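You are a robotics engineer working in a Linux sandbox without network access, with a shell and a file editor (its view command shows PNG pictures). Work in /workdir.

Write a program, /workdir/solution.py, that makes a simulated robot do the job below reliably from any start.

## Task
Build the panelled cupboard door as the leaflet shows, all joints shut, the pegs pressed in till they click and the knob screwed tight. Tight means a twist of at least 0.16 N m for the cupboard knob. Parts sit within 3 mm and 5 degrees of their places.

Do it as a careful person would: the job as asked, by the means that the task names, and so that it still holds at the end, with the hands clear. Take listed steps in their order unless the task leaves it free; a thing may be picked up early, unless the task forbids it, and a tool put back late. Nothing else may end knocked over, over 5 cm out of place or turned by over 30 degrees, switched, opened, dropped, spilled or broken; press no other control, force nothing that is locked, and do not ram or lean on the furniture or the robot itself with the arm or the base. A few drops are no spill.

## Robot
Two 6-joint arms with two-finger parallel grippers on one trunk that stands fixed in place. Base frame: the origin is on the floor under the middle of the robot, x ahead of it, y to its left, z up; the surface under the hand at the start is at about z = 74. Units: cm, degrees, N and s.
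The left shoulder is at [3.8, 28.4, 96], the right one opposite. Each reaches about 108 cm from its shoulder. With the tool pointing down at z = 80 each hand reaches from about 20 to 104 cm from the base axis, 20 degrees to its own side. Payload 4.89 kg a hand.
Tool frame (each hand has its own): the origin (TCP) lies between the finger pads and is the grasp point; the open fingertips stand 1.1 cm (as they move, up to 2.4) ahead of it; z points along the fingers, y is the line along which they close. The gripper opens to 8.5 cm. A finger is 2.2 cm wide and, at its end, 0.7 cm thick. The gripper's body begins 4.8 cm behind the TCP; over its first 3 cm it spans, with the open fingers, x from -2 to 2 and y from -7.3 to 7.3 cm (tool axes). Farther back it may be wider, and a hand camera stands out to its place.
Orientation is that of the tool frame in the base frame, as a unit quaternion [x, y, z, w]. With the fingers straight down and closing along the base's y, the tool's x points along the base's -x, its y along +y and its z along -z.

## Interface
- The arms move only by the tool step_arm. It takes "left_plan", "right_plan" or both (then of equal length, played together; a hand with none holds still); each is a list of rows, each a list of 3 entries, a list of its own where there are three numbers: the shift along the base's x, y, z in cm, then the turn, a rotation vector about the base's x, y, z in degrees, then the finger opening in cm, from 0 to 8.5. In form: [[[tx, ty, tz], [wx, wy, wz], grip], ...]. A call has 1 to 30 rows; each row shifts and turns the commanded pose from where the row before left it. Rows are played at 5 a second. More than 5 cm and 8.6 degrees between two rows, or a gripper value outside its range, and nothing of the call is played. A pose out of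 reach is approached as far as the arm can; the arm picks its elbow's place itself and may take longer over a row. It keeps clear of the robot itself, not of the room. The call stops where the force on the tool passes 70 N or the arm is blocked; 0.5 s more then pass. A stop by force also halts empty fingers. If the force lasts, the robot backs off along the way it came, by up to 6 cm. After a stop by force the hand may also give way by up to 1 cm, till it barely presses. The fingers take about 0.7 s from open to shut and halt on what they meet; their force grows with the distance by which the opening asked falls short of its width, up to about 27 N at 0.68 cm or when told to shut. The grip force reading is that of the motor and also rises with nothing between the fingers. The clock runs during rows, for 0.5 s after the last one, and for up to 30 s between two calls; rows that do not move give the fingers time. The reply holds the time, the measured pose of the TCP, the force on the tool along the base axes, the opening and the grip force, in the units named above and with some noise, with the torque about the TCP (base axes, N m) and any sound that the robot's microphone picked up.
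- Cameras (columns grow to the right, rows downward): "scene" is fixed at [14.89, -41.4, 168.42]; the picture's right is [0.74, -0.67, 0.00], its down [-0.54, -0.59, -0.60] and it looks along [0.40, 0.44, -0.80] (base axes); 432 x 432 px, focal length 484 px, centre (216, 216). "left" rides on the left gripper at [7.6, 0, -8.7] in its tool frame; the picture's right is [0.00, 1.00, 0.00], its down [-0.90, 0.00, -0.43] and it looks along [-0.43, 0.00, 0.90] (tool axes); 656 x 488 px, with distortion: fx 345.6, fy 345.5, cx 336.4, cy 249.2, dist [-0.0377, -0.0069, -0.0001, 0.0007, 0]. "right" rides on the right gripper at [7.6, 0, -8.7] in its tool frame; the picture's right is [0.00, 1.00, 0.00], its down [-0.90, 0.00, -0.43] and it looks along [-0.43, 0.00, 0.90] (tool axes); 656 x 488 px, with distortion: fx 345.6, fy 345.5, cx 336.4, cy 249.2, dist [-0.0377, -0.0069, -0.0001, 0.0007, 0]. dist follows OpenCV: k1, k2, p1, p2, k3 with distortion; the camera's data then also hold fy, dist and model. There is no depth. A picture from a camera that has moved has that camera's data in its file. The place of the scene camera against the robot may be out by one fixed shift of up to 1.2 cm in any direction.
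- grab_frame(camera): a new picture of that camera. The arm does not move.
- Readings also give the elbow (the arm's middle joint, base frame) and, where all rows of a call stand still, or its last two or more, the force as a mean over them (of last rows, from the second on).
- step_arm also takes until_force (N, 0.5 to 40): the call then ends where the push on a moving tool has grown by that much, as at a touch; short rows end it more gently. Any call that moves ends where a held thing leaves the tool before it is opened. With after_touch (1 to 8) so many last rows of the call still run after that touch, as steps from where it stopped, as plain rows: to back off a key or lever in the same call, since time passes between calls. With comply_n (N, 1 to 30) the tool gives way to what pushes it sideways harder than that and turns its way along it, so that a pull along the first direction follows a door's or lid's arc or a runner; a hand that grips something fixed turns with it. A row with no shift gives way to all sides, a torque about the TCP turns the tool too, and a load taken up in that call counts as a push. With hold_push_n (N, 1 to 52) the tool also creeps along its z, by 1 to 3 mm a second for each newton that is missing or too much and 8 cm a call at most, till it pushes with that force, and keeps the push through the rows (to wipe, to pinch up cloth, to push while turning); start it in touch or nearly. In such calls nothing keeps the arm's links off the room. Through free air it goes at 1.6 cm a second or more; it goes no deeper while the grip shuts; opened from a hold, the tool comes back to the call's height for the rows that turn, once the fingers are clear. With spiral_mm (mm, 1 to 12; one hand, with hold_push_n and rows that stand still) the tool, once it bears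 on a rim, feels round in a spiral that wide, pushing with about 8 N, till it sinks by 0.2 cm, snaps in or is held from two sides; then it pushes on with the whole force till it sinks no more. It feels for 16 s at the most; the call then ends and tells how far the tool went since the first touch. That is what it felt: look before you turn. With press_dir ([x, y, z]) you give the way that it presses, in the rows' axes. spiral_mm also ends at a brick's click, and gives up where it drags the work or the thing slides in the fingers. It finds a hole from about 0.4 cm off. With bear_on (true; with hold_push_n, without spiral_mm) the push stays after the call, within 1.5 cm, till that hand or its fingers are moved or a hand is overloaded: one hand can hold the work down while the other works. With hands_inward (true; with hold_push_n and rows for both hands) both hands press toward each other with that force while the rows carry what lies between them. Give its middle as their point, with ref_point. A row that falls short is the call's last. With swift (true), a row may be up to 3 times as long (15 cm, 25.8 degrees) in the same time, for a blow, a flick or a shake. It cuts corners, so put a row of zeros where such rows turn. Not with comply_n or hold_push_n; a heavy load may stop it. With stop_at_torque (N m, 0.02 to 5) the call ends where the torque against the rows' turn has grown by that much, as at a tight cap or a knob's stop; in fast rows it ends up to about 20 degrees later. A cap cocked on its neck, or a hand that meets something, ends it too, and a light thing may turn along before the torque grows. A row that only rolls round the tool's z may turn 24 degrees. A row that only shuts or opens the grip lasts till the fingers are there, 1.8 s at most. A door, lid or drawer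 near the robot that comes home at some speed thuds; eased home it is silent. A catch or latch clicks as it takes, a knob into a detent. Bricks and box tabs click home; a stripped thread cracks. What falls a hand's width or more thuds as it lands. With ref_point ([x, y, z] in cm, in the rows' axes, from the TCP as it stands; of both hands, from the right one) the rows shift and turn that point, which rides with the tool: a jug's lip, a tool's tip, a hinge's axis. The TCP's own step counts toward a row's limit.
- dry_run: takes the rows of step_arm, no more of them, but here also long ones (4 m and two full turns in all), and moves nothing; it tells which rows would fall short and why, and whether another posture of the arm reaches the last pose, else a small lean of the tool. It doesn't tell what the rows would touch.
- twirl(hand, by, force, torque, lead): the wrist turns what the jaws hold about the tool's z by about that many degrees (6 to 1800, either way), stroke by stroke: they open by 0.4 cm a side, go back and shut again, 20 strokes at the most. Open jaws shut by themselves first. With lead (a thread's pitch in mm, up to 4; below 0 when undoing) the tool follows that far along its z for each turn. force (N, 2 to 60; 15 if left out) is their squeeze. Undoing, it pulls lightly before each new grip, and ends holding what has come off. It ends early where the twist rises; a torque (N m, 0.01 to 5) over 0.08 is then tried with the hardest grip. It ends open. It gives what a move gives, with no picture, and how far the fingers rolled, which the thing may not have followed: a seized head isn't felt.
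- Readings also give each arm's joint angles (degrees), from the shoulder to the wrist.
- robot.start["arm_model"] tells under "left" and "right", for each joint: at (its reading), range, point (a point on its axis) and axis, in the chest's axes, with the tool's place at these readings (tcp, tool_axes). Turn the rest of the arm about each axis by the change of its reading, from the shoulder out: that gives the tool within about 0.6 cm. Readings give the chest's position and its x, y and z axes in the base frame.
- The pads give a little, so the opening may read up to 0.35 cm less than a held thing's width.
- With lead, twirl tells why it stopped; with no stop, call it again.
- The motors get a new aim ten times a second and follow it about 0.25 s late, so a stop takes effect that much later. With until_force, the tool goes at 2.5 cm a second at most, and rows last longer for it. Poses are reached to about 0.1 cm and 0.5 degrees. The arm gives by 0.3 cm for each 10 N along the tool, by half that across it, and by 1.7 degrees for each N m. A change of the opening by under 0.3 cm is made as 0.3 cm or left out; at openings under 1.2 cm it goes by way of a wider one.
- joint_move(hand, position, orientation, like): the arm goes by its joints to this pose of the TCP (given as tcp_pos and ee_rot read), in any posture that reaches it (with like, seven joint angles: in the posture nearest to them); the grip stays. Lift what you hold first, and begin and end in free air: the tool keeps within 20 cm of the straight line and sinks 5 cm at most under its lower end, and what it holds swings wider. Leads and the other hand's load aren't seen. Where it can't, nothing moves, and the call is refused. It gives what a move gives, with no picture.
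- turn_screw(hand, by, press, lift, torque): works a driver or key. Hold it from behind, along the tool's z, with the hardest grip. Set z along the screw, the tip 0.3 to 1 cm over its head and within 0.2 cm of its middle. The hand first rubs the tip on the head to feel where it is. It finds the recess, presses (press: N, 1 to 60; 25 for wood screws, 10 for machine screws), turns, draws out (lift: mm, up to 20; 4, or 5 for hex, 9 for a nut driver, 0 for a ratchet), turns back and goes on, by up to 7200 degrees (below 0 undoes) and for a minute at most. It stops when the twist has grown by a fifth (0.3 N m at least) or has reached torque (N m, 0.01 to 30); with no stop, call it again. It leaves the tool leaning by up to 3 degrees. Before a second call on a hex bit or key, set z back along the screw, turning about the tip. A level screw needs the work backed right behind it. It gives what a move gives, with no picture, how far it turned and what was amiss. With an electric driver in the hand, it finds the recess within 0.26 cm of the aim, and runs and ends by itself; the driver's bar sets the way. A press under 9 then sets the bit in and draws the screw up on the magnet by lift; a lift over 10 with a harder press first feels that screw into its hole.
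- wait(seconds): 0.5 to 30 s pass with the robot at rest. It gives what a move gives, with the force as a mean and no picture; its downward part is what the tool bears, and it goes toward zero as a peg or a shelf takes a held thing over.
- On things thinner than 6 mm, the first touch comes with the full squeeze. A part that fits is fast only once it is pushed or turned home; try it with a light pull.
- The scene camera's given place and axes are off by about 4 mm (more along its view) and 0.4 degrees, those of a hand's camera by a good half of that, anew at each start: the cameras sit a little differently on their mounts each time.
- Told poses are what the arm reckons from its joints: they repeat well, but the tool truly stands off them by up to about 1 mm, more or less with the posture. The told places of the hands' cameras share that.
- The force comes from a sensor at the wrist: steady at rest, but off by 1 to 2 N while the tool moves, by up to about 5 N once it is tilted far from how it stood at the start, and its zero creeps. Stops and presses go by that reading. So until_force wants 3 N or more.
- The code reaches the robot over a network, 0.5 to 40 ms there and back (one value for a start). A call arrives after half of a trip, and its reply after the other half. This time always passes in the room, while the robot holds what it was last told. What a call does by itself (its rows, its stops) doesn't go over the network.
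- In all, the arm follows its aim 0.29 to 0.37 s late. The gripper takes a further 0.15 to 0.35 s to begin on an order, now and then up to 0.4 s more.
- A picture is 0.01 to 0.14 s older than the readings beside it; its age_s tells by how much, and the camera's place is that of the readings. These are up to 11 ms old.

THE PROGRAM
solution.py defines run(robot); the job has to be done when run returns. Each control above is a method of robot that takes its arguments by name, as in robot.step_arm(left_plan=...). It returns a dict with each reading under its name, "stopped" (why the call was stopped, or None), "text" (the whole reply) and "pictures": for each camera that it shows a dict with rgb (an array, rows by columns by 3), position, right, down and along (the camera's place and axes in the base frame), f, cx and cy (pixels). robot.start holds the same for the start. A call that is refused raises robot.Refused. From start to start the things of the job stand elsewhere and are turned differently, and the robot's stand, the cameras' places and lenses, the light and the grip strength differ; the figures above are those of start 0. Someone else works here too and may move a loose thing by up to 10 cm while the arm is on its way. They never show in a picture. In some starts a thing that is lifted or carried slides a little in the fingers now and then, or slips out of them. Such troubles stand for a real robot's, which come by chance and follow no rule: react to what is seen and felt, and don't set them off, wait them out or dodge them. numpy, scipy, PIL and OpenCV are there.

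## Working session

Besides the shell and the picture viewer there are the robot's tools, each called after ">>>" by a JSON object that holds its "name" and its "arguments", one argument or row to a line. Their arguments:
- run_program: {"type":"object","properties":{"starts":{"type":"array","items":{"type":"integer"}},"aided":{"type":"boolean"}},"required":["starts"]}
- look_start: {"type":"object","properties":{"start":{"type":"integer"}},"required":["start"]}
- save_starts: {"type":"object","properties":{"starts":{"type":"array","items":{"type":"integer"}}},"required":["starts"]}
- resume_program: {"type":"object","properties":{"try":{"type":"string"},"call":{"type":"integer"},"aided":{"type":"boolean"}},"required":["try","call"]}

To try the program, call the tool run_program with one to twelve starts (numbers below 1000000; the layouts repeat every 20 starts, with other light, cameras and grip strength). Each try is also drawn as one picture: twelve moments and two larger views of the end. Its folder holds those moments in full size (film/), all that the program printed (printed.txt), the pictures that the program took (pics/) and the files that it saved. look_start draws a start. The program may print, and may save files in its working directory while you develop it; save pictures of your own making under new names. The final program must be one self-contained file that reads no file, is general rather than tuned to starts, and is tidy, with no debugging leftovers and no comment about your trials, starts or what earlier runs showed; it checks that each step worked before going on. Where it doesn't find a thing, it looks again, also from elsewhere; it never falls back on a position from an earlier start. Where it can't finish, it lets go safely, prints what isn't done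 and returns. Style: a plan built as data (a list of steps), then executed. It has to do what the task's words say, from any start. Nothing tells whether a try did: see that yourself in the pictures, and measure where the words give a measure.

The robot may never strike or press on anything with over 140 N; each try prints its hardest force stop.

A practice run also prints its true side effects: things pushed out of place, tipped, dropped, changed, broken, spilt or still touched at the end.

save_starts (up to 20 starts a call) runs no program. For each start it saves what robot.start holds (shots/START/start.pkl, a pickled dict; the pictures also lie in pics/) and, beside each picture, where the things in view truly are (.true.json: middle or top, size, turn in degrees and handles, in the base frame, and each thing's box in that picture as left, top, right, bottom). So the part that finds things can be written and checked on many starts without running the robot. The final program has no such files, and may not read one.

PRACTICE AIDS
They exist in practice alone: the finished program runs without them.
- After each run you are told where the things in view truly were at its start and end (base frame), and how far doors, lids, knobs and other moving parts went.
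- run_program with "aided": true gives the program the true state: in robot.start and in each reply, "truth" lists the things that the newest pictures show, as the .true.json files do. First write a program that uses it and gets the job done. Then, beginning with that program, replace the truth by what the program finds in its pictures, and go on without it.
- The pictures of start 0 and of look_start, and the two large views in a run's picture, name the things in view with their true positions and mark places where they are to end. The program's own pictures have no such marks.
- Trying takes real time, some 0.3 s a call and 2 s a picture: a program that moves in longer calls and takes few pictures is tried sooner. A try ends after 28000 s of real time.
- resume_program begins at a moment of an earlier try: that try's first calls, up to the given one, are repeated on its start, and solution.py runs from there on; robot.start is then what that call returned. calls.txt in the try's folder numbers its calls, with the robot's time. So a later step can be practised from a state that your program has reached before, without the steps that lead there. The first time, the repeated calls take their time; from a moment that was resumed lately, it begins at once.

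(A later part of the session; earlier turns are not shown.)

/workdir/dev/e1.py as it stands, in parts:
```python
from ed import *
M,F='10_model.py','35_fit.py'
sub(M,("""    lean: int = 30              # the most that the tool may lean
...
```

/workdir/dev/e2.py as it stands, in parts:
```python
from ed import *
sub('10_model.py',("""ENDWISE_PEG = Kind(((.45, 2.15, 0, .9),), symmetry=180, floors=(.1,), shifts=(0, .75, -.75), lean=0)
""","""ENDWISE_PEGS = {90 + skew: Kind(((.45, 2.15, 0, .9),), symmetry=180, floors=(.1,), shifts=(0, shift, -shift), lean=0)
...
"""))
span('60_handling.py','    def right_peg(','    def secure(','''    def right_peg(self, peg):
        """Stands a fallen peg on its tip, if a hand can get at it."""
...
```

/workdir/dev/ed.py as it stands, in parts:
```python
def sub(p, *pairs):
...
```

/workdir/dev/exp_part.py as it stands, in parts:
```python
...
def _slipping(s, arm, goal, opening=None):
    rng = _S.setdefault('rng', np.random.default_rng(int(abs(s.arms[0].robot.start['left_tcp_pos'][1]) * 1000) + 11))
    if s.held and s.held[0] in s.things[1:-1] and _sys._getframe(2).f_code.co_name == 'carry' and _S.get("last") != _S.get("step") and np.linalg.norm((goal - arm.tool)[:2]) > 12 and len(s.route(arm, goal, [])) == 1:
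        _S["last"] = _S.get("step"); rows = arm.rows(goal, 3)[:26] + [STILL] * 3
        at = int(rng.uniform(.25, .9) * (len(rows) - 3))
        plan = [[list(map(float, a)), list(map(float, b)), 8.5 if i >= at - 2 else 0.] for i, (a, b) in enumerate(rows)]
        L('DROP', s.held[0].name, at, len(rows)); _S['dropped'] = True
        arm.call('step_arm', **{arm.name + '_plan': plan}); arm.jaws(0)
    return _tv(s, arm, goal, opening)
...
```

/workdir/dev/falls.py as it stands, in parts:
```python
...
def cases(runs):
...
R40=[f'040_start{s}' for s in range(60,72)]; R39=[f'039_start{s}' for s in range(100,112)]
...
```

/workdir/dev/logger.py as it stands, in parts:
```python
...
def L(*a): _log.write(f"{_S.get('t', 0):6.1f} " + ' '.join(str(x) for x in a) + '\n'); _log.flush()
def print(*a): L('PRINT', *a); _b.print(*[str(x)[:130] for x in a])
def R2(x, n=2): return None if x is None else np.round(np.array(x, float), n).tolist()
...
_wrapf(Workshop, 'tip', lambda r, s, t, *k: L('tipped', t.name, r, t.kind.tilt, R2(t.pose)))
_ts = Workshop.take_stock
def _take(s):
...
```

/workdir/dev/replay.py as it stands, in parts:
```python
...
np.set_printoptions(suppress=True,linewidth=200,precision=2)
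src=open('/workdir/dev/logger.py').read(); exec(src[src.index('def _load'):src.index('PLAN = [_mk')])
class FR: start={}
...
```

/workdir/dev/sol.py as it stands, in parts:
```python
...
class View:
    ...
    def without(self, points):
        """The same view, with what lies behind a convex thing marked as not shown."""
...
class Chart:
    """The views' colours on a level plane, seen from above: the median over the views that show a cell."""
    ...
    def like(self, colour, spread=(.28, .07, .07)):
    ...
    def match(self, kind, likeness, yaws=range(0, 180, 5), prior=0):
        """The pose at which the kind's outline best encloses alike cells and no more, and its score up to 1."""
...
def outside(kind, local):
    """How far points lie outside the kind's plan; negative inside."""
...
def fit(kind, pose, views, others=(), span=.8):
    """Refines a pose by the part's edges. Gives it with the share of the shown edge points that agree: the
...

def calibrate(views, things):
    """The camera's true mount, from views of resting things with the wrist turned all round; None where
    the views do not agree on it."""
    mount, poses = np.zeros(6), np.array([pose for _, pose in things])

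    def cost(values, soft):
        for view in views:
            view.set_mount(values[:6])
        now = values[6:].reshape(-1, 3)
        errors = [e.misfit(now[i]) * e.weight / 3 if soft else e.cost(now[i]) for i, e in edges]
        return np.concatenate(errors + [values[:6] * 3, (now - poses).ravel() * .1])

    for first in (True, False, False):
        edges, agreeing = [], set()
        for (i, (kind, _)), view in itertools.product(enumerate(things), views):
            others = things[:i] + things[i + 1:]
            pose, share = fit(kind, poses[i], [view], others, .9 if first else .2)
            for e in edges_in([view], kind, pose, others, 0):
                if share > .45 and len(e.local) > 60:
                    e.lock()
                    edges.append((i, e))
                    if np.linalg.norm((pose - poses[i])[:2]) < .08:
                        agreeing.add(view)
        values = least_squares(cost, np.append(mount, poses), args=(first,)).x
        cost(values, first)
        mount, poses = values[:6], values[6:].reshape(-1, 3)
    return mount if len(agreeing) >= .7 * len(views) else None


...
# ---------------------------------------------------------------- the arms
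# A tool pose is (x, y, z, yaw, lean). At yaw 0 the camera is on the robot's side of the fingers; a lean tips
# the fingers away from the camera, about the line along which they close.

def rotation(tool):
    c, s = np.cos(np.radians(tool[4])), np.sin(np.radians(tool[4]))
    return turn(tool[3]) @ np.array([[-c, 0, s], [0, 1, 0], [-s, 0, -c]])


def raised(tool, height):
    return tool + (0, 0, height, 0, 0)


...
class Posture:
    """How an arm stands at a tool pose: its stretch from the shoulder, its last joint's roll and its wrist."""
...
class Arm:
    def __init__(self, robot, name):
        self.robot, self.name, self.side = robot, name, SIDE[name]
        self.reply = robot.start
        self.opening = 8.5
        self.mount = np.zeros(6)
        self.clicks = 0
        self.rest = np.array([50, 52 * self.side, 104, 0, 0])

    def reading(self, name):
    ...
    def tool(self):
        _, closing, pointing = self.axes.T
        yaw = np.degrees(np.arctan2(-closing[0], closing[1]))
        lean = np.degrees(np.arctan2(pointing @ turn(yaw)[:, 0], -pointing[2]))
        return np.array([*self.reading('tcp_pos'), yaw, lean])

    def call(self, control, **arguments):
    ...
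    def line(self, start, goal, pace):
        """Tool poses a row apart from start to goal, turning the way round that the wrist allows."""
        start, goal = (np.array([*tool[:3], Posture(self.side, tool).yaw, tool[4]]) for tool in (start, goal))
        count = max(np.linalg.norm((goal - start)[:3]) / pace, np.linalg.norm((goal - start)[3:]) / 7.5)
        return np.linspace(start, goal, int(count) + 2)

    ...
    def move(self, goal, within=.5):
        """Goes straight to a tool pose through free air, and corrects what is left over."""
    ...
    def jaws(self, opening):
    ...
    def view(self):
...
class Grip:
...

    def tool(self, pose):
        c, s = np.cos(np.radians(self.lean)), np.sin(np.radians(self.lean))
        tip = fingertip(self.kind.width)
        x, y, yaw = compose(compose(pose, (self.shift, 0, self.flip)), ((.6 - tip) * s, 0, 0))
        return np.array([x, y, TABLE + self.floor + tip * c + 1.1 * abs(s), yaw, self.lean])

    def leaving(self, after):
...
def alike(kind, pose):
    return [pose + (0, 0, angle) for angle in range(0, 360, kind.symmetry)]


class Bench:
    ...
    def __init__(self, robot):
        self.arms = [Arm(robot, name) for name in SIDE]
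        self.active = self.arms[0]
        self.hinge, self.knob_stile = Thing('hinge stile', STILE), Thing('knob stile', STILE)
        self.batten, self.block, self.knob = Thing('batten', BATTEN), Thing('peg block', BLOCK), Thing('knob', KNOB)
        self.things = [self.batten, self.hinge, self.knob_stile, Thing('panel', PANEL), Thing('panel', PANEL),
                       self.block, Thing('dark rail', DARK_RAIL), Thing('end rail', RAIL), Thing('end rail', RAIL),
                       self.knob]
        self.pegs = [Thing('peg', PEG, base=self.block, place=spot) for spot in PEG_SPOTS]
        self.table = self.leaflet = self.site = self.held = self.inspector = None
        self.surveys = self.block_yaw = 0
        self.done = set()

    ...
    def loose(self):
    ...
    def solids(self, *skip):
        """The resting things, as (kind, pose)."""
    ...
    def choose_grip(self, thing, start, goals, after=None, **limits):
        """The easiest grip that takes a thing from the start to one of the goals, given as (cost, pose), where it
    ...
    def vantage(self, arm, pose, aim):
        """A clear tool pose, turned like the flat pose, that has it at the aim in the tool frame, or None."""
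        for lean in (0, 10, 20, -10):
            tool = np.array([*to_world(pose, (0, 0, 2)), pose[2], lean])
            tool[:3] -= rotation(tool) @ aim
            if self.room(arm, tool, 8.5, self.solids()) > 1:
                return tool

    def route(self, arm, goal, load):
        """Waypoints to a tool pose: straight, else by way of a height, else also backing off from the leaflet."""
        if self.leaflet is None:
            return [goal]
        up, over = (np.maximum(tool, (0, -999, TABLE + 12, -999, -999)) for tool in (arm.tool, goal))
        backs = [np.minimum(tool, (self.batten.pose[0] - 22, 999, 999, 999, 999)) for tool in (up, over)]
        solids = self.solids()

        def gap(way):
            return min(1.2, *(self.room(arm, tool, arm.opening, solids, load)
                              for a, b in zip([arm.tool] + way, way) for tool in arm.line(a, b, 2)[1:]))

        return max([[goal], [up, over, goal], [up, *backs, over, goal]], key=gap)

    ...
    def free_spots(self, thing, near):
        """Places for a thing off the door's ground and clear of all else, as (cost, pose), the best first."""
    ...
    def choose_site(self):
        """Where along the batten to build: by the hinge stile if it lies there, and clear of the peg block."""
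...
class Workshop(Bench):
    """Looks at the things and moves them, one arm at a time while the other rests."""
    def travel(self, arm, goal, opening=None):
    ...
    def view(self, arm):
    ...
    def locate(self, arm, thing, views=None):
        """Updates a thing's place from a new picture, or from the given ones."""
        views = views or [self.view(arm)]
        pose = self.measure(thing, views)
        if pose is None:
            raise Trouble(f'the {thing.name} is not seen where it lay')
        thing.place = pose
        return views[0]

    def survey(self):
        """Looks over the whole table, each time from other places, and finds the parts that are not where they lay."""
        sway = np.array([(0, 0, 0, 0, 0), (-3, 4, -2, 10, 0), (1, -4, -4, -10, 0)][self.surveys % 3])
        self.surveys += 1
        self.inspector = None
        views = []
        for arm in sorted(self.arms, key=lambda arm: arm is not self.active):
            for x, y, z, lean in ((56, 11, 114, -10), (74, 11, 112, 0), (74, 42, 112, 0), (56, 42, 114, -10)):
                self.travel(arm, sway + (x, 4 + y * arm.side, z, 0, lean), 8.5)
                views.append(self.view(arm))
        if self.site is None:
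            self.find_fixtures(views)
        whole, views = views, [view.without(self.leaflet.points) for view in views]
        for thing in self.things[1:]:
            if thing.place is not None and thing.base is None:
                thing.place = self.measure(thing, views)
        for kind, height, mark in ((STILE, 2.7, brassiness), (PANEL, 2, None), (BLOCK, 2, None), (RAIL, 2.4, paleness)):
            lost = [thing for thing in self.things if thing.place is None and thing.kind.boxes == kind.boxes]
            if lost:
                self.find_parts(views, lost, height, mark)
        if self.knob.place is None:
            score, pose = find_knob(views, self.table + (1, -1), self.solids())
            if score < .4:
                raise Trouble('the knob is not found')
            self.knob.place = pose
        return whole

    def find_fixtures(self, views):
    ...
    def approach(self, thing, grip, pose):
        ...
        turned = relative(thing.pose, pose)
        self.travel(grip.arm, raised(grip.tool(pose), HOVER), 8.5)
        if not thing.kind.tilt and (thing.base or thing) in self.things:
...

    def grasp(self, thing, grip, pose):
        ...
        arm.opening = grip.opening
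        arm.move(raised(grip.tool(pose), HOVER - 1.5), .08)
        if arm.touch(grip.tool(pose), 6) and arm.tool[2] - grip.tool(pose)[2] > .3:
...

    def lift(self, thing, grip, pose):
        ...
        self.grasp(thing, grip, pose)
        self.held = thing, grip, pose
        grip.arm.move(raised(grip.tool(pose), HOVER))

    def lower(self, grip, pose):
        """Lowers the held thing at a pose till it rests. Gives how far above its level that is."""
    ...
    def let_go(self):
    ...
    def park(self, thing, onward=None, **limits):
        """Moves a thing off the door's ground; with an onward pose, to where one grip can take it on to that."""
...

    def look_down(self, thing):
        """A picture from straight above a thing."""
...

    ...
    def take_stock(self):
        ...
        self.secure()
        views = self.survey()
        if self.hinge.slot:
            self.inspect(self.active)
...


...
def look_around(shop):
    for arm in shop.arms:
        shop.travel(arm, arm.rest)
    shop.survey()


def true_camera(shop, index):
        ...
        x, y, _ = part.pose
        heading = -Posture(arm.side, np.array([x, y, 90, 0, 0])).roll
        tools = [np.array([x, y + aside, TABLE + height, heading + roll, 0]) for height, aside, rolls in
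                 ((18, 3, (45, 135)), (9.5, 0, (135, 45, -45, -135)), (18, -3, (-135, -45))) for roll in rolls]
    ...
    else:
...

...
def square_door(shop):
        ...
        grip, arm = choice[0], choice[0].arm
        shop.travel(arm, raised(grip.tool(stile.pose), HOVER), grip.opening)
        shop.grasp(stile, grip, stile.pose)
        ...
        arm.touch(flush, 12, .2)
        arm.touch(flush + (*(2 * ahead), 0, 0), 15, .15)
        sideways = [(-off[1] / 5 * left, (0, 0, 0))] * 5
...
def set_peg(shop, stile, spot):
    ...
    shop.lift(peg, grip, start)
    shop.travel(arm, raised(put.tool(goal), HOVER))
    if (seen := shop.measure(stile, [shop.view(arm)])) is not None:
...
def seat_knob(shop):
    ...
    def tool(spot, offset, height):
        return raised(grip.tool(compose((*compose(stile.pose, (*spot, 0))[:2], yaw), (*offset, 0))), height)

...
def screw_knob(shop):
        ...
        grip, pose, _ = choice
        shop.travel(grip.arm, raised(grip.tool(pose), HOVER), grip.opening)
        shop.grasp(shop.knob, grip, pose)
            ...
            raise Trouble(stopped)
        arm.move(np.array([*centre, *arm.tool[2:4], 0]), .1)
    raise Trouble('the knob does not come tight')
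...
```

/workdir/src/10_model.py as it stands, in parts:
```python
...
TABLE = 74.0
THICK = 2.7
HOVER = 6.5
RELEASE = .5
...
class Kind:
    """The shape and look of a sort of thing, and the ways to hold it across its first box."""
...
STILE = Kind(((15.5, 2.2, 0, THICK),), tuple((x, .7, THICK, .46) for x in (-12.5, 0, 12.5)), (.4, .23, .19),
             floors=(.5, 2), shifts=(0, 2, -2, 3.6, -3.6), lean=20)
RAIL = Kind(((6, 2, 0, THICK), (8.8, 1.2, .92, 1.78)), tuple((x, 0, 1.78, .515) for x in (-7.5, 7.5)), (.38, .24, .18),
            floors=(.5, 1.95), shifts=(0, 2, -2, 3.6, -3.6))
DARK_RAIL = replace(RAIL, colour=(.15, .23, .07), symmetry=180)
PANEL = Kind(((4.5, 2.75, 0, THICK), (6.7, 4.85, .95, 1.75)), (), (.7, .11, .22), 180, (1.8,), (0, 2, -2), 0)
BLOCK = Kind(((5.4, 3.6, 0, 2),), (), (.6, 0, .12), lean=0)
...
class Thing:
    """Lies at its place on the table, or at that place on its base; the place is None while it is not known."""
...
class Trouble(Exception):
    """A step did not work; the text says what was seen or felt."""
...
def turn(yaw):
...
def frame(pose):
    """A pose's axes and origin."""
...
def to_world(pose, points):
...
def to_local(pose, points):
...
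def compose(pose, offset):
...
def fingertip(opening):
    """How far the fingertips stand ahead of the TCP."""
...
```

```bash
cd /workdir/dev; python3 - <<'E'
from ed import *
sub('10_model.py',
("PANEL = Kind(", "EDGEWISE_RAIL = Kind(((6, 1.35, 0, 4), (8.8, .43, .8, 3.2)), symmetry=180, floors=(2.5,), shifts=(0, 3, -3), lean=0)\nPANEL = Kind("))
sub('35_fit.py',
('''def calibrate(views, things):''','''def find_fallen(views, kind, bounds, things):
    """How a part rests that may have fallen onto the things: the share of its edges that agree, its kind and pose."""
    chart = Chart(views, bounds, 3)
    for other, pose in things:
        if (other is PANEL) == (kind is PANEL):
            chart.shown *= outside(other, to_local(pose, chart.points)) > .5
    _, near = chart.match(kind, chart.like(kind.colour))
    rests = [(0, 0, 0), (THICK, 0, 0)] + [(1.2, *(17 * turn(near[2] + angle)[:2, 0])) for angle in range(0, 360, 45)]
    guesses = [(kind, flip, rest) for flip in (0, 180)[:1 + (kind is STILE)] for rest in rests]
    found = []
    for shape, flip, rest in guesses + [(EDGEWISE_RAIL, 0, rests[0])] * (kind.boxes == RAIL.boxes):
        pose = np.append(near + (0, 0, flip), rest)
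        for span in (1.6, .4, .2):
            pose, share = fit(shape, pose, views, things, span)
        found.append((share, shape, pose))
    return max(found, key=lambda option: option[0])


def calibrate(views, things):'''))
sub('40_arm.py',
('''# A tool pose is (x, y, z, yaw, lean). At yaw 0 the camera is on the robot's side of the fingers; a lean tips
# the fingers away from the camera, about the line along which they close.

def rotation(tool):
    c, s = np.cos(np.radians(tool[4])), np.sin(np.radians(tool[4]))
    return turn(tool[3]) @ np.array([[-c, 0, s], [0, 1, 0], [-s, 0, -c]])


def raised(tool, height):
    return tool + (0, 0, height, 0, 0)
''','''# A tool pose is (x, y, z, yaw, lean, bank). At yaw 0 the camera is on the robot's side of the fingers; a lean tips
# the fingers away from the camera, about the line along which they close, and a bank takes that line off the level.

def rotation(tool):
    (c, bank_c), (s, bank_s) = np.cos(np.radians(tool[4:])), np.sin(np.radians(tool[4:]))
    return turn(tool[3]) @ [[1, 0, 0], [0, bank_c, -bank_s], [0, bank_s, bank_c]] @ [[-c, 0, s], [0, 1, 0], [-s, 0, -c]]


def tool_pose(point, axes):
    yaw = np.degrees(np.arctan2(-axes[0, 1], axes[1, 1]))
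    ahead = turn(yaw)[:, 0] @ axes
    return np.array([*point, yaw, *np.degrees([np.arctan2(ahead[2], -ahead[0]), np.arcsin(axes[2, 1])])])


def raised(tool, height):
    return tool + (0, 0, height, 0, 0, 0)
'''),
("np.array([50, 52 * self.side, 104, 0, 0])","np.array([50, 52 * self.side, 104, 0, 0, 0])"),
('''        _, closing, pointing = self.axes.T
        yaw = np.degrees(np.arctan2(-closing[0], closing[1]))
        lean = np.degrees(np.arctan2(pointing @ turn(yaw)[:, 0], -pointing[2]))
        return np.array([*self.reading('tcp_pos'), yaw, lean])
''','''        return tool_pose(self.reading('tcp_pos'), self.axes)
'''),
("Posture(self.side, tool).yaw, tool[4]])","Posture(self.side, tool).yaw, *tool[4:]])"))
sub('50_bench.py',
('''    def tool(self, pose):
        c, s = np.cos(np.radians(self.lean)), np.sin(np.radians(self.lean))
        tip = fingertip(self.kind.width)
        x, y, yaw = compose(compose(pose, (self.shift, 0, self.flip)), ((.6 - tip) * s, 0, 0))
        return np.array([x, y, TABLE + self.floor + tip * c + 1.1 * abs(s), yaw, self.lean])
''','''    def tool(self, pose, height=0):
        """The tool pose that holds a thing at its pose, or that stands off its top by some height."""
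        c, s = np.cos(np.radians(self.lean)), np.sin(np.radians(self.lean))
        tip = fingertip(self.kind.width)
        axes, origin = frame(compose(pose, (self.shift, 0, self.flip)))
        point = origin + axes @ ((.6 - tip) * s, 0, self.floor + tip * c + 1.1 * abs(s) + height)
        return tool_pose(point, axes @ rotation((0, 0, 0, 0, self.lean, 0)))
'''),
("[pose + (0, 0, angle) for angle in range(0, 360, kind.symmetry)]","[compose(pose, (0, 0, angle)) for angle in range(0, 360, kind.symmetry)]"),
("self.held = self.inspector = None","self.held = self.lifted = self.inspector = None"),
("pose[2], lean])","pose[2], lean, 0])"),
('''        up, over = (np.maximum(tool, (0, -999, TABLE + 12, -999, -999)) for tool in (arm.tool, goal))
        backs = [np.minimum(tool, (self.batten.pose[0] - 22, 999, 999, 999, 999)) for tool in (up, over)]
''','''        up, over = (raised(tool, max(TABLE + 12 - tool[2], 0)) for tool in (arm.tool, goal))
        backs = [np.append(min(tool[0], self.batten.pose[0] - 22), tool[1:]) for tool in (up, over)]
'''))
sub('60_handling.py',
('''    def survey(self):
        """Looks over the whole table, each time from other places, and finds the parts that are not where they lay."""
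''','''    def overlook(self):
        """Pictures of the whole table, each time from other places."""
'''),
("self.travel(arm, sway + (x, 4 + y * arm.side, z, 0, lean), 8.5)","self.travel(arm, np.append(sway + (x, 4 + y * arm.side, z, 0, lean), 0), 8.5)"),
('''        if self.site is None:
            self.find_fixtures(views)
        whole, views = views, [view.without(self.leaflet.points) for view in views]
''','''        return views

    def survey(self, views):
        """Measures all things in pictures of the whole table, and finds those that are not where they lay."""
        if self.site is None:
            self.find_fixtures(views)
        views = [view.without(self.leaflet.points) for view in views]
'''),
("            self.knob.place = pose\n        return whole\n","            self.knob.place = pose\n"),
("self.travel(grip.arm, raised(grip.tool(pose), HOVER), 8.5)","self.travel(grip.arm, grip.tool(pose, HOVER), 8.5)"),
("arm.move(raised(grip.tool(pose), HOVER - 1.5), .08)","arm.move(grip.tool(pose, HOVER - 1.5), .08)"),
('''        self.held = thing, grip, pose
''','''        self.held = thing, grip, pose
        self.lifted = thing if thing in self.things else self.lifted
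'''),
('''    def look_down(self, thing):''','''    def retrieve(self, views):
        """If the part last lifted has fallen onto others or onto its edge, lays it down flat. Tells whether it had."""
        part = self.lifted
        if part is self.knob or part not in self.loose():
            return False
        views = [view.without(self.leaflet.points) for view in views]
        share, kind, pose = find_fallen(views, part.kind, self.table + ((-2, -1), (-2, 2)), self.solids(part))
        if share < .45 or kind is part.kind and (abs(pose[3:]) < (.5, 4, 4)).all():
            return False
        part.place = None
        fallen = Thing(part.name, replace(kind, floors=kind.floors[-1:]), pose)
        if kind is part.kind:
            self.park(fallen)
            return True
        toppling = [(cost, np.array([*compose(spot, (0, 2.9, 0)), 1.05, *(50 * turn(spot[2])[:2, 0])]))
                    for cost, spot in self.free_spots(part, pose)]
        choice = self.choose_grip(fallen, pose, toppling)
        if choice is None:
            raise Trouble(f'there is no way to lay the {part.name} flat')
        grip, start, goal = choice
        self.lift(fallen, grip, start)
        self.lower(grip, goal)
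        grip.arm.jaws(kind.width + RELEASE)
        grip.arm.move(grip.tool(goal, 3))
        self.let_go()
        return True

    def look_down(self, thing):'''),
('''        views = self.survey()
''','''        views = self.overlook()
        if self.retrieve(views):
            views = self.overlook()
        self.survey(views)
'''))
sub('70_steps.py',
("        shop.travel(arm, arm.rest)\n    shop.survey()","        shop.travel(arm, arm.rest)\n    shop.survey(shop.overlook())"),
("    shop.survey()\n    shop.choose_site()","    shop.survey(shop.overlook())\n    shop.choose_site()"),
("np.array([x, y, 90, 0, 0])","np.array([x, y, 90, 0, 0, 0])"),
("heading + roll, 0])","heading + roll, 0, 0])"),
("flush + (*(2 * ahead), 0, 0)","flush + (*(2 * ahead), 0, 0, 0)"),
("np.array([*centre, *arm.tool[2:4], 0])","np.array([*centre, *arm.tool[2:4], 0, 0])"),
("shop.travel(arm, raised(grip.tool(stile.pose), HOVER), grip.opening)","shop.travel(arm, grip.tool(stile.pose, HOVER), grip.opening)"),
("shop.travel(arm, raised(put.tool(goal), HOVER))","shop.travel(arm, put.tool(goal, HOVER))"),
("shop.travel(grip.arm, raised(grip.tool(pose), HOVER), grip.opening)","shop.travel(grip.arm, grip.tool(pose, HOVER), grip.opening)"),
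("raised(grip.tool(compose((*compose(stile.pose, (*spot, 0))[:2], yaw), (*offset, 0))), height)","grip.tool(compose((*compose(stile.pose, (*spot, 0))[:2], yaw), (*offset, 0)), height)"))
E
cd ..; ./build.sh; awk 'length>120' dev/sol.py; grep -n "0, 0)\|tool\[4\]" dev/sol.py | grep -i "tool\|arm" ; cat dev/t_plan.py | head -60
```

```text
506:        warmth = np.minimum(cv2.GaussianBlur(view.tint[..., 1] + view.tint[..., 2], (0, 0), 1.5), .05)
708:    return tool + (0, 0, height, 0, 0, 0)
738:                         and -72 < tool[4] < 37 and knuckle[2] > TABLE + 8)
850:        now, then = self.tool((0, 0, 0)), plain.tool((0, 0, 0))
934:                + abs(above.roll) / 90 + max(tool[4] - 15, 0) / 5)
1051:            load = [np.pad((to_world(pose, rim(thing.kind)) - tool[:3]) @ rotation(tool), ((0, 0), (0, 1)))]
1170:        tool = self.vantage(arm, compose(self.door, (-12, 0, 0)), (1.9, 0, 19))
1536:        arm.touch(flush + (*(2 * ahead), 0, 0, 0), 15, .15)
1639:    shop.travel(arm, tool(STUD[:2], (0, 0), HOVER + 1))
1652:    arm.play([((0, 0, 0), (0, 0, -8))] * 18, hold_push_n=5)
from common import *
import sol,pickle,os
class FR: start={}
class FA(Arm):
    def __init__(s,robot,name):
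        s.name,s.side=name,SIDE[name]; s.opening=8.5; s.clicks=0; s.rest=np.array([50,52*s.side,104,0,0.]); s._t=s.rest.copy(); s.mount=np.zeros(6)
    tool=property(lambda s:s._t.copy())
    def move(s,g,within=0):
        P=Posture(s.side,g)
        if not P.possible: LOG.append(f'!!impossible {s.name} {g.round(1)} {P.stretch:.1f} {P.roll:.0f}')
        s._t=np.array(g,float)
    def touch(s,g,f,pace=0):
        g=np.array(g,float); s.move(g); sh=SH[0]; s.clicks+=sys._getframe(1).f_code.co_name=='press_peg'
        fn=sys._getframe(1); L=fn.f_locals
        if fn.f_code.co_name=='seat_knob': s._t[2]+=1.05
        return fn.f_code.co_name=='press_peg'
    def jaws(s,o): s.opening=o
    def reading(s,n): return 0
    def holds(s,w): return True
    axes=property(lambda s:rotation(s._t))
    def play(s,*a,**k): return False
    def call(s,*a,**k): return 'torque asked'
sol.Arm=FA; SH=[0]; LOG=[]
sol.stud_is_bare=lambda *a:False
sol.knob_attitude=lambda v,p:(KNOB,1,p)
class FW(Workshop):
    def view(s,arm): return None
    def measure(s,t,v): return t.pose
    def survey(s): pass
    def route(s,arm,goal,load):
        way=super().route(arm,goal,load); solids=s.solids()
        g=min(s.room(arm,t,arm.opening,solids,load) for a,b in zip([arm.tool]+way,way) for t in arm.line(a,b,2)[1:])
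        if g<1: LOG.append(f'!route {g:.1f}')
        return way
    def find_groove(s,rail):
        n=sum(any(s.vantage(arm, rail.pose - (0, 0, 90 * side), (-3.5, 0, 7)) is not None for arm in s.arms) for side in (1,-1))
        if n<2: LOG.append(f'groove{n}')
        rail.groove_seen=True
    def park(s,t,onward=None,**k):
        p=t.pose; super().park(t,onward,**k); LOG.append(f"<{'relay' if onward is not None else 'park'} {t.name} {np.hypot(*(p-t.pose)[:2]):.0f}>")
    def grasp(s,t,g,p):
        LOG.append(f"{g.arm.name[0].upper()}"+(f"l{g.lean}" if g.lean else '')+(f"s{g.shift}" if g.shift else '')+('h' if g.floor!=t.kind.floors[0] else ''))
        return super().grasp(t,g,p)
def fixtures(s):
    f=f'/workdir/data/fix{s}.pkl'
    if not os.path.exists(f):
        V=survey(s,pickle.load(open(f'/workdir/data/mount{s}.pkl','rb'))); b=find_batten(V); pickle.dump((fit(BATTEN,b,V)[0],find_table(V,b),find_leaflet(V,b)),open(f,'wb'))
    return pickle.load(open(f,'rb'))
def make(s):
    sh=FW(FR); SH[0]=sh; b,T,L=fixtures(s); sh.batten.place=b; sh.table=T; sh.leaflet=ConvexHull(L)
    N={'dark middle rail':'dark rail','raised panel':'panel','joint peg block':'peg block','cupboard knob':'knob'}
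    for n,p in mytruth(s):
        for t in sh.things:
            if t.name==N.get(n,n) and t.place is None: t.place=p*(1,1,n!='cupboard knob'); break
    return sh
if __name__=='__main__':
  for s in map(int,sys.argv[1:]):
    sh=make(s); LOG.clear(); t0=time.time(); sh.choose_site()
    try:
        for st in PLAN[4:]:
```

```bash
cd /workdir; sed -i 's/s.rest=np.array(\[50,52\*s.side,104,0,0.\])/s.rest=np.array([50,52*s.side,104,0,0.,0])/; s/def survey(s): pass/def survey(s,v): pass/' dev/t_plan.py
python3 - <<'E'
p='/workdir/dev/logger.py'; s=open(p).read()
s=s.replace("_ts = Workshop.take_stock","""_ff = find_fallen
def find_fallen(*a):
    r = _ff(*a); L('fallen', R2(r[0]), 'EDGE' if r[1] is EDGEWISE_RAIL else '', R2(r[2], 1), 'middle', R2(to_world(r[2], r[1].middle - (0, 0, TABLE)), 1)); return r
_ts = Workshop.take_stock""")
open(p,'w').write(s)
E
cd dev; time OMP_NUM_THREADS=1 python3 t_plan.py 0 3 7 12 15 2>&1 | cut -c1-260
cat > t_f3.py <<'E'
from falls import *
import time
class Stop(Exception): pass
for run,n,shop,part,views,truth,odd in cases(R40+R39):
    vs=views(); t0=time.time(); shop.lifted=part
    def lift(thing,grip,start): print('     grip',grip.arm.name,grip.shift,grip.flip,grip.lean,grip.floor,grip.slack,grip.tool(start).round(1),end=' ')
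    def lower(grip,goal): print('->',grip.tool(goal).round(1)); raise Stop
    shop.lift,shop.lower=lift,lower
    ff=sol.__dict__.setdefault('_ff',sol.find_fallen)
    def spy(*a):
        r=ff(*a); print(run,n,truth[:60],'|',f'{r[0]:.2f}',r[1] is EDGEWISE_RAIL,r[2].round(1),f'{time.time()-t0:.0f}s'); return r
    sol.find_fallen=spy
    try: shop.retrieve(vs)
    except Stop: pass
    except Trouble as t: print('     TROUBLE',t)
E
OMP_NUM_THREADS=1 timeout 500 python3 t_f3.py
```

```text
Traceback (most recent call last):
  File "/workdir/dev/t_plan.py", line 58, in <module>
    sh=make(s); LOG.clear(); t0=time.time(); sh.choose_site()
  File "/workdir/dev/t_plan.py", line 52, in make
    for n,p in mytruth(s):
               ~~~~~~~^^^
  File "/workdir/dev/common.py", line 15, in mytruth
    for t in truth(s):
             ~~~~~^^^
  File "/workdir/dev/layouts.py", line 5, in truth
    for t in json.load(open(f'shots/{s}/pics/000_{c}.true.json'))['things']:
                       ~~~~^^^^^^^^^^^^^^^^^^^^^^^^^^^^^^^^^^^^^
FileNotFoundError: [Errno 2] No such file or directory: 'shots/0/pics/000_scene.true.json'
040_start60 80 same [ 66.56   4.31 136.65] | 0.88 False [ 66.5   4.3 136.6   0.1  -0.6  -0. ] 22s
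040_start60 167 end rail [63.2, 16.1, 76.1] -115.0 29 | 0.95 False [ 63.4  16.9 154.8   1.1  25.1 -11.8] 10s
     grip left 0 180 0 1.95 1.6 [ 62.6  15.1  78.8 -25.2  -0.   27.7] -> [63.3 30.8 78.2 -0.   0.   0. ]
040_start61 112 end rail [72.04, 28.89, 12.04] err [0.14, -0.01] -180.0 tilt | 0.88 False [72.  28.9 12.1  0.1  0.9  0.3] 9s
040_start61 175 raised panel [72.1, -1.2, 76.7] 80.0 15 | 0.75 False [ 71.9  -1.2 169.1   1.5  -5.3  13.8] 10s
     grip right 0 0 0 1.8 1.6 [ 72.8  -0.9  79.1 -10.1 -12.6  -7.8] -> [ 74.2 -19.5  77.8  15.    0.    0. ]
040_start62 160 end rail [51.3, 30.6, 76.0] 84.0 90 | 0.80 True [ 51.3  30.6 174.6   0.1   0.1  -0.5] 8s
     grip left 0 0 0 2.5 1.6 [51.2 30.6 78.9 -5.4  0.5  0.2] -> [ 51.7  32.3  78.2   0.   -0.  -50. ]
040_start63 157 end rail [62.73, 9.6, 167.25] err [-0.07, -0.1] -179.8 tilt  | 0.92 False [ 62.7   9.6 167.2   0.2   0.1  -0.2] 9s
040_start63 247 dark rail [60.95, 32.72, -1.23] err [-0.05, -0.08] -0.2 tilt | 0.77 False [60.9 32.7 -1.   0.2 -0.1  0. ] 10s
040_start63 305 raised panel [67.9, 18.6, 76.1] 93.0 18 | 0.80 False [ 67.8  18.1   3.8   1.  -16.3  -2.2] 9s
     grip left 0 0 0 1.8 1.6 [ 67.7  19.2  78.6   3.6   1.1 -16.4] -> [67.8 27.  77.8 -0.   0.   0. ]
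040_start64 135 raised panel [60.6, 16.7, 76.1] 89.0 16 | 0.65 False [ 60.6  17.1 179.1   0.8  16.6  -0.7] 9s
     grip left 0 0 0 1.8 1.6 [60.6 16.  78.4 -0.9  0.4 16.6] -> [55.7 41.5 77.8 15.   0.   0. ]
040_start65 82 raised panel [63.6, 10.2, 76.9] 83.0 19 | 0.90 False [ 63.9  10.1 172.7   1.7   0.2 -19.3] 8s
     grip left 0 0 0 1.8 1.6 [62.7 10.1 79.3 -6.8 19.1  2.6] -> [74.2 29.5 77.8 -0.   0.   0. ]
040_start66 127 panel [57.13, -11.9, 11.16] err [0.03, -0.0] 0.2 tilt 0 | 0.95 False [ 57.1 -11.9  11.2  -0.   -0.2  -0.4] 7s
040_start66 212 dark rail [62.78, 15.26, 147.38] err [-0.02, -0.04] -0.6 til | 0.78 False [ 62.8  15.3 147.4  -0.    0.2  -0.5] 10s
040_start66 270 panel [55.91, -10.26, -2.13] err [0.01, -0.06] -0.1 tilt 0 | 0.92 False [ 55.9 -10.3  -2.2  -0.1  -0.1  -0.4] 7s
040_start66 329 raised panel [66.7, 21.0, 78.0] 82.0 0 | 0.92 False [ 66.7  21.  172.1   2.7   0.   -0.3] 8s
     grip left 0 0 0 1.8 1.6 [66.7 21.  80.5 -7.9  0.3  0.1] -> [62.2 41.5 77.8 15.   0.   0. ]
040_start67 142 end rail [72.43, 4.61, 170.29] err [0.13, 0.01] -179.7 tilt  | 0.93 False [ 72.4   4.6 170.3   0.   -1.2   0.1] 9s
040_start67 204 dark middle rail [67.5, 19.6, 77.2] 68.0 18 | 0.83 False [ 68.   19.6 157.3   2.   -2.8 -17.5] 9s
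     grip left 0 0 0 1.95 1.6 [ 66.8  19.8  79.9 -22.1  17.3   4.1] -> [68.2 28.5 78.2 -0.   0.   0. ]
040_start67 265 panel [65.69, -18.92, 67.8] err [-0.01, -0.02] -0.2 tilt 0 | 0.94 False [ 65.7 -18.9  67.9   0.   -0.2  -0.6] 8s
040_start67 321 raised panel [78.6, 23.4, 76.9] 137.0 18 | 0.83 False [ 78.7  23.   45.6   1.7 -19.1   0. ] 7s
     grip left 0 0 0 1.8 1.6 [ 78.7  24.2  79.3  47.2 -13.9 -13.3] -> [74.2 31.5 77.8 -0.   0.   0. ]
040_start68 83 hinge stile [65.56, 3.09, 59.06] err [-0.04, -0.01] 0.1 tilt | 0.87 False [65.6  3.1 59.1 -0.   0.5  0.4] 22s
040_start68 172 end rail [56.57, 16.53, 62.15] err [-0.03, -0.07] -179.9 til | 0.89 False [56.5 16.6 62.1 -0.   0.6  0.9] 10s
040_start68 242 end rail [54.7, 16.44, 49.39] err [-0.1, -0.06] 0.4 tilt 0 | 0.87 False [54.7 16.5 49.4 -0.1  1.3  1.1] 8s
040_start68 273 same [54.32 16.3  50.37] | 0.86 False [54.3 16.3 50.4 -0.  -0.   0.4] 9s
040_start68 327 same [ 55.17  30.75 170.88] | 0.73 False [ 55.2  30.7 170.9   0.1  -0.6   0.2] 10s
040_start68 358 dark middle rail [58.4, 21.0, 76.0] -140.0 90 | 0.54 True [58.4 21.   0.8 -0.   1.2  0.1] 9s
     grip left 0 0 0 2.5 1.6 [58.4 20.9 78.8  0.8 -0.1  1.2] -> [59.8 26.2 78.2 -0.   0.  50. ]
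040_start69 126 same [ 63.3   -6.59 178.31] | 0.94 False [ 63.3  -6.6 178.5  -0.    0.6  -0.1] 9s
040_start69 212 same [67.23 26.38  4.78] | 0.75 False [67.2 25.6 -1.6 -0.  -0.9  0.3] 10s
040_start69 270 panel [63.78, -15.47, 12.5] err [-0.02, -0.07] -0.5 tilt 0 | 0.91 False [ 63.8 -15.5  12.5  -0.1   0.1  -0.1] 8s
040_start69 370 raised panel [67.5, 13.9, 76.7] -79.0 17 | 0.93 False [ 68.   13.8  11.2   1.4   0.2 -18.1] 8s
     grip left 0 0 0 1.8 1.6 [66.8 13.8 79.  10.6 17.8 -3.3] -> [68.2 33.7 77.8 -0.   0.   0. ]
040_start70 82 raised panel [55.4, 20.3, 78.0] 46.0 0 | 0.88 False [ 55.3  20.3 136.    2.7   0.   -0.3] 7s
     grip left 0 0 0 1.8 1.6 [ 55.2  20.2  80.5 -44.    0.2   0.2] -> [ 52.3  30.   77.8 -15.    0.    0. ]
040_start71 129 end rail [57.27, -5.98, 89.58] err [-0.03, -0.08] -0.4 tilt  | 0.90 False [57.4 -6.  89.6  0.  -0.  -3.7] 9s
040_start71 202 dark rail [56.27, 14.82, 7.0] err [-0.03, 0.02] -0.0 tilt 0 | 0.85 False [56.3 14.8  7.  -0.  -0.7 -0.3] 9s
040_start71 257 panel [52.13, -28.4, 8.48] err [-0.07, 0.0] 0.5 tilt 0 | 0.96 False [ 52.1 -28.4   8.4   0.1  -0.1  -0.3] 6s
040_start71 319 raised panel [54.8, -4.8, 76.3] 75.0 13 | 0.84 False [ 55.1  -4.9 165.5   1.   -3.2 -13.5] 7s
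     grip left 0 0 0 1.8 1.6 [ 54.2  -4.7  78.7 -14.5  13.9   0.3] -> [ 55.3  19.   77.8 -15.    0.    0. ]
039_start103 136 panel [63.62, -21.06, 40.36]  | 0.93 False [ 63.6 -21.1  40.4   0.1   0.   -0.3] 8s
039_start106 100 end rail [67.12, 22.09, 22.75]  | 0.89 False [67.1 22.1 22.7  0.   0.4 -0. ] 10s
039_start106 269 panel [73.43, 30.44, 157.27]  | 0.84 False [ 73.3  30.2 156.9   0.9 -12.    2.3] 8s
     grip left 0 0 0 1.8 1.6 [ 73.5  31.   78.6 -23.4   2.6 -11.9] -> [73.7 43.5 77.8 15.   0.   0. ]
039_start108 198 same [ 53.95 -28.71  -6.43] | 0.91 False [ 53.9 -28.7 173.5  -0.1  -0.1  -0.1] 7s
039_start108 270 same [83.01 34.34 53.96] | 0.93 False [83.  34.3 54.  -0.1 -0.3 -0.5] 8s
039_start110 238 same [ 83.92  32.58 144.31] | 0.95 False [ 83.9  32.6 144.3   0.   -0.2   0.2] 7s
039_start111 226 panel [50.7, -6.07, 160.44]  | 0.93 False [ 50.7  -6.1 160.4  -0.1   0.7  -0.1] 7s
real	0m0.364s
user	0m0.308s
sys	0m0.045s
```

```bash
cd /workdir; time OMP_NUM_THREADS=1 python3 dev/t_plan.py 0 3 7 12 15 2>&1 | cut -c1-260; sed -i 's/"last") != _S.get("step") and np.linalg.norm((goal - arm.tool)\[:2\]) > 12/"last") != _S.get("step") and np.linalg.norm((goal - arm.tool)[:2]) > 8/' dev/exp_part.py; ./devbuild.sh dev/exp_part.py; python3 -c "import ast;ast.parse(open('solution.py').read())"
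```

```text
0 bx82 u-0.0 | L Lh | L L | groove1 L L | L L | L L | L L | R Rs3.6h | Ll5 L R R R R | !route 0.2 R | | 9s
3 bx82 u4.2 | Lh | L <park end rail 5> L L | R <park panel 10> R R | L L | L L | R R | R Rs3.6h | Rl10 R R R R R | R | | 9s
7 bx87 u2.9 | Lh | L L | R <park knob 16> L R | L L | R L | L L | R Rs3.6h | Ll15 Rl10 R R R R | R | | 10s
12 bx92 u1.4 | Ll15s3.6h | L <park panel 30> L L | R <park knob 15> L R | L L | L L | R R | R Rs3.6h | Ll15 Rl15 Rl5 Rl5 R R | R | | 10s
15 bx87 u-1.5 | L Lh | L L | L R | L L | L L | L L | R Rs3.6h | Ll15 Rl10 R R R R | !route 0.8 Rl-35 <relay knob 35> R | | 11s
real	0m50.987s
user	0m50.280s
sys	0m0.077s
```

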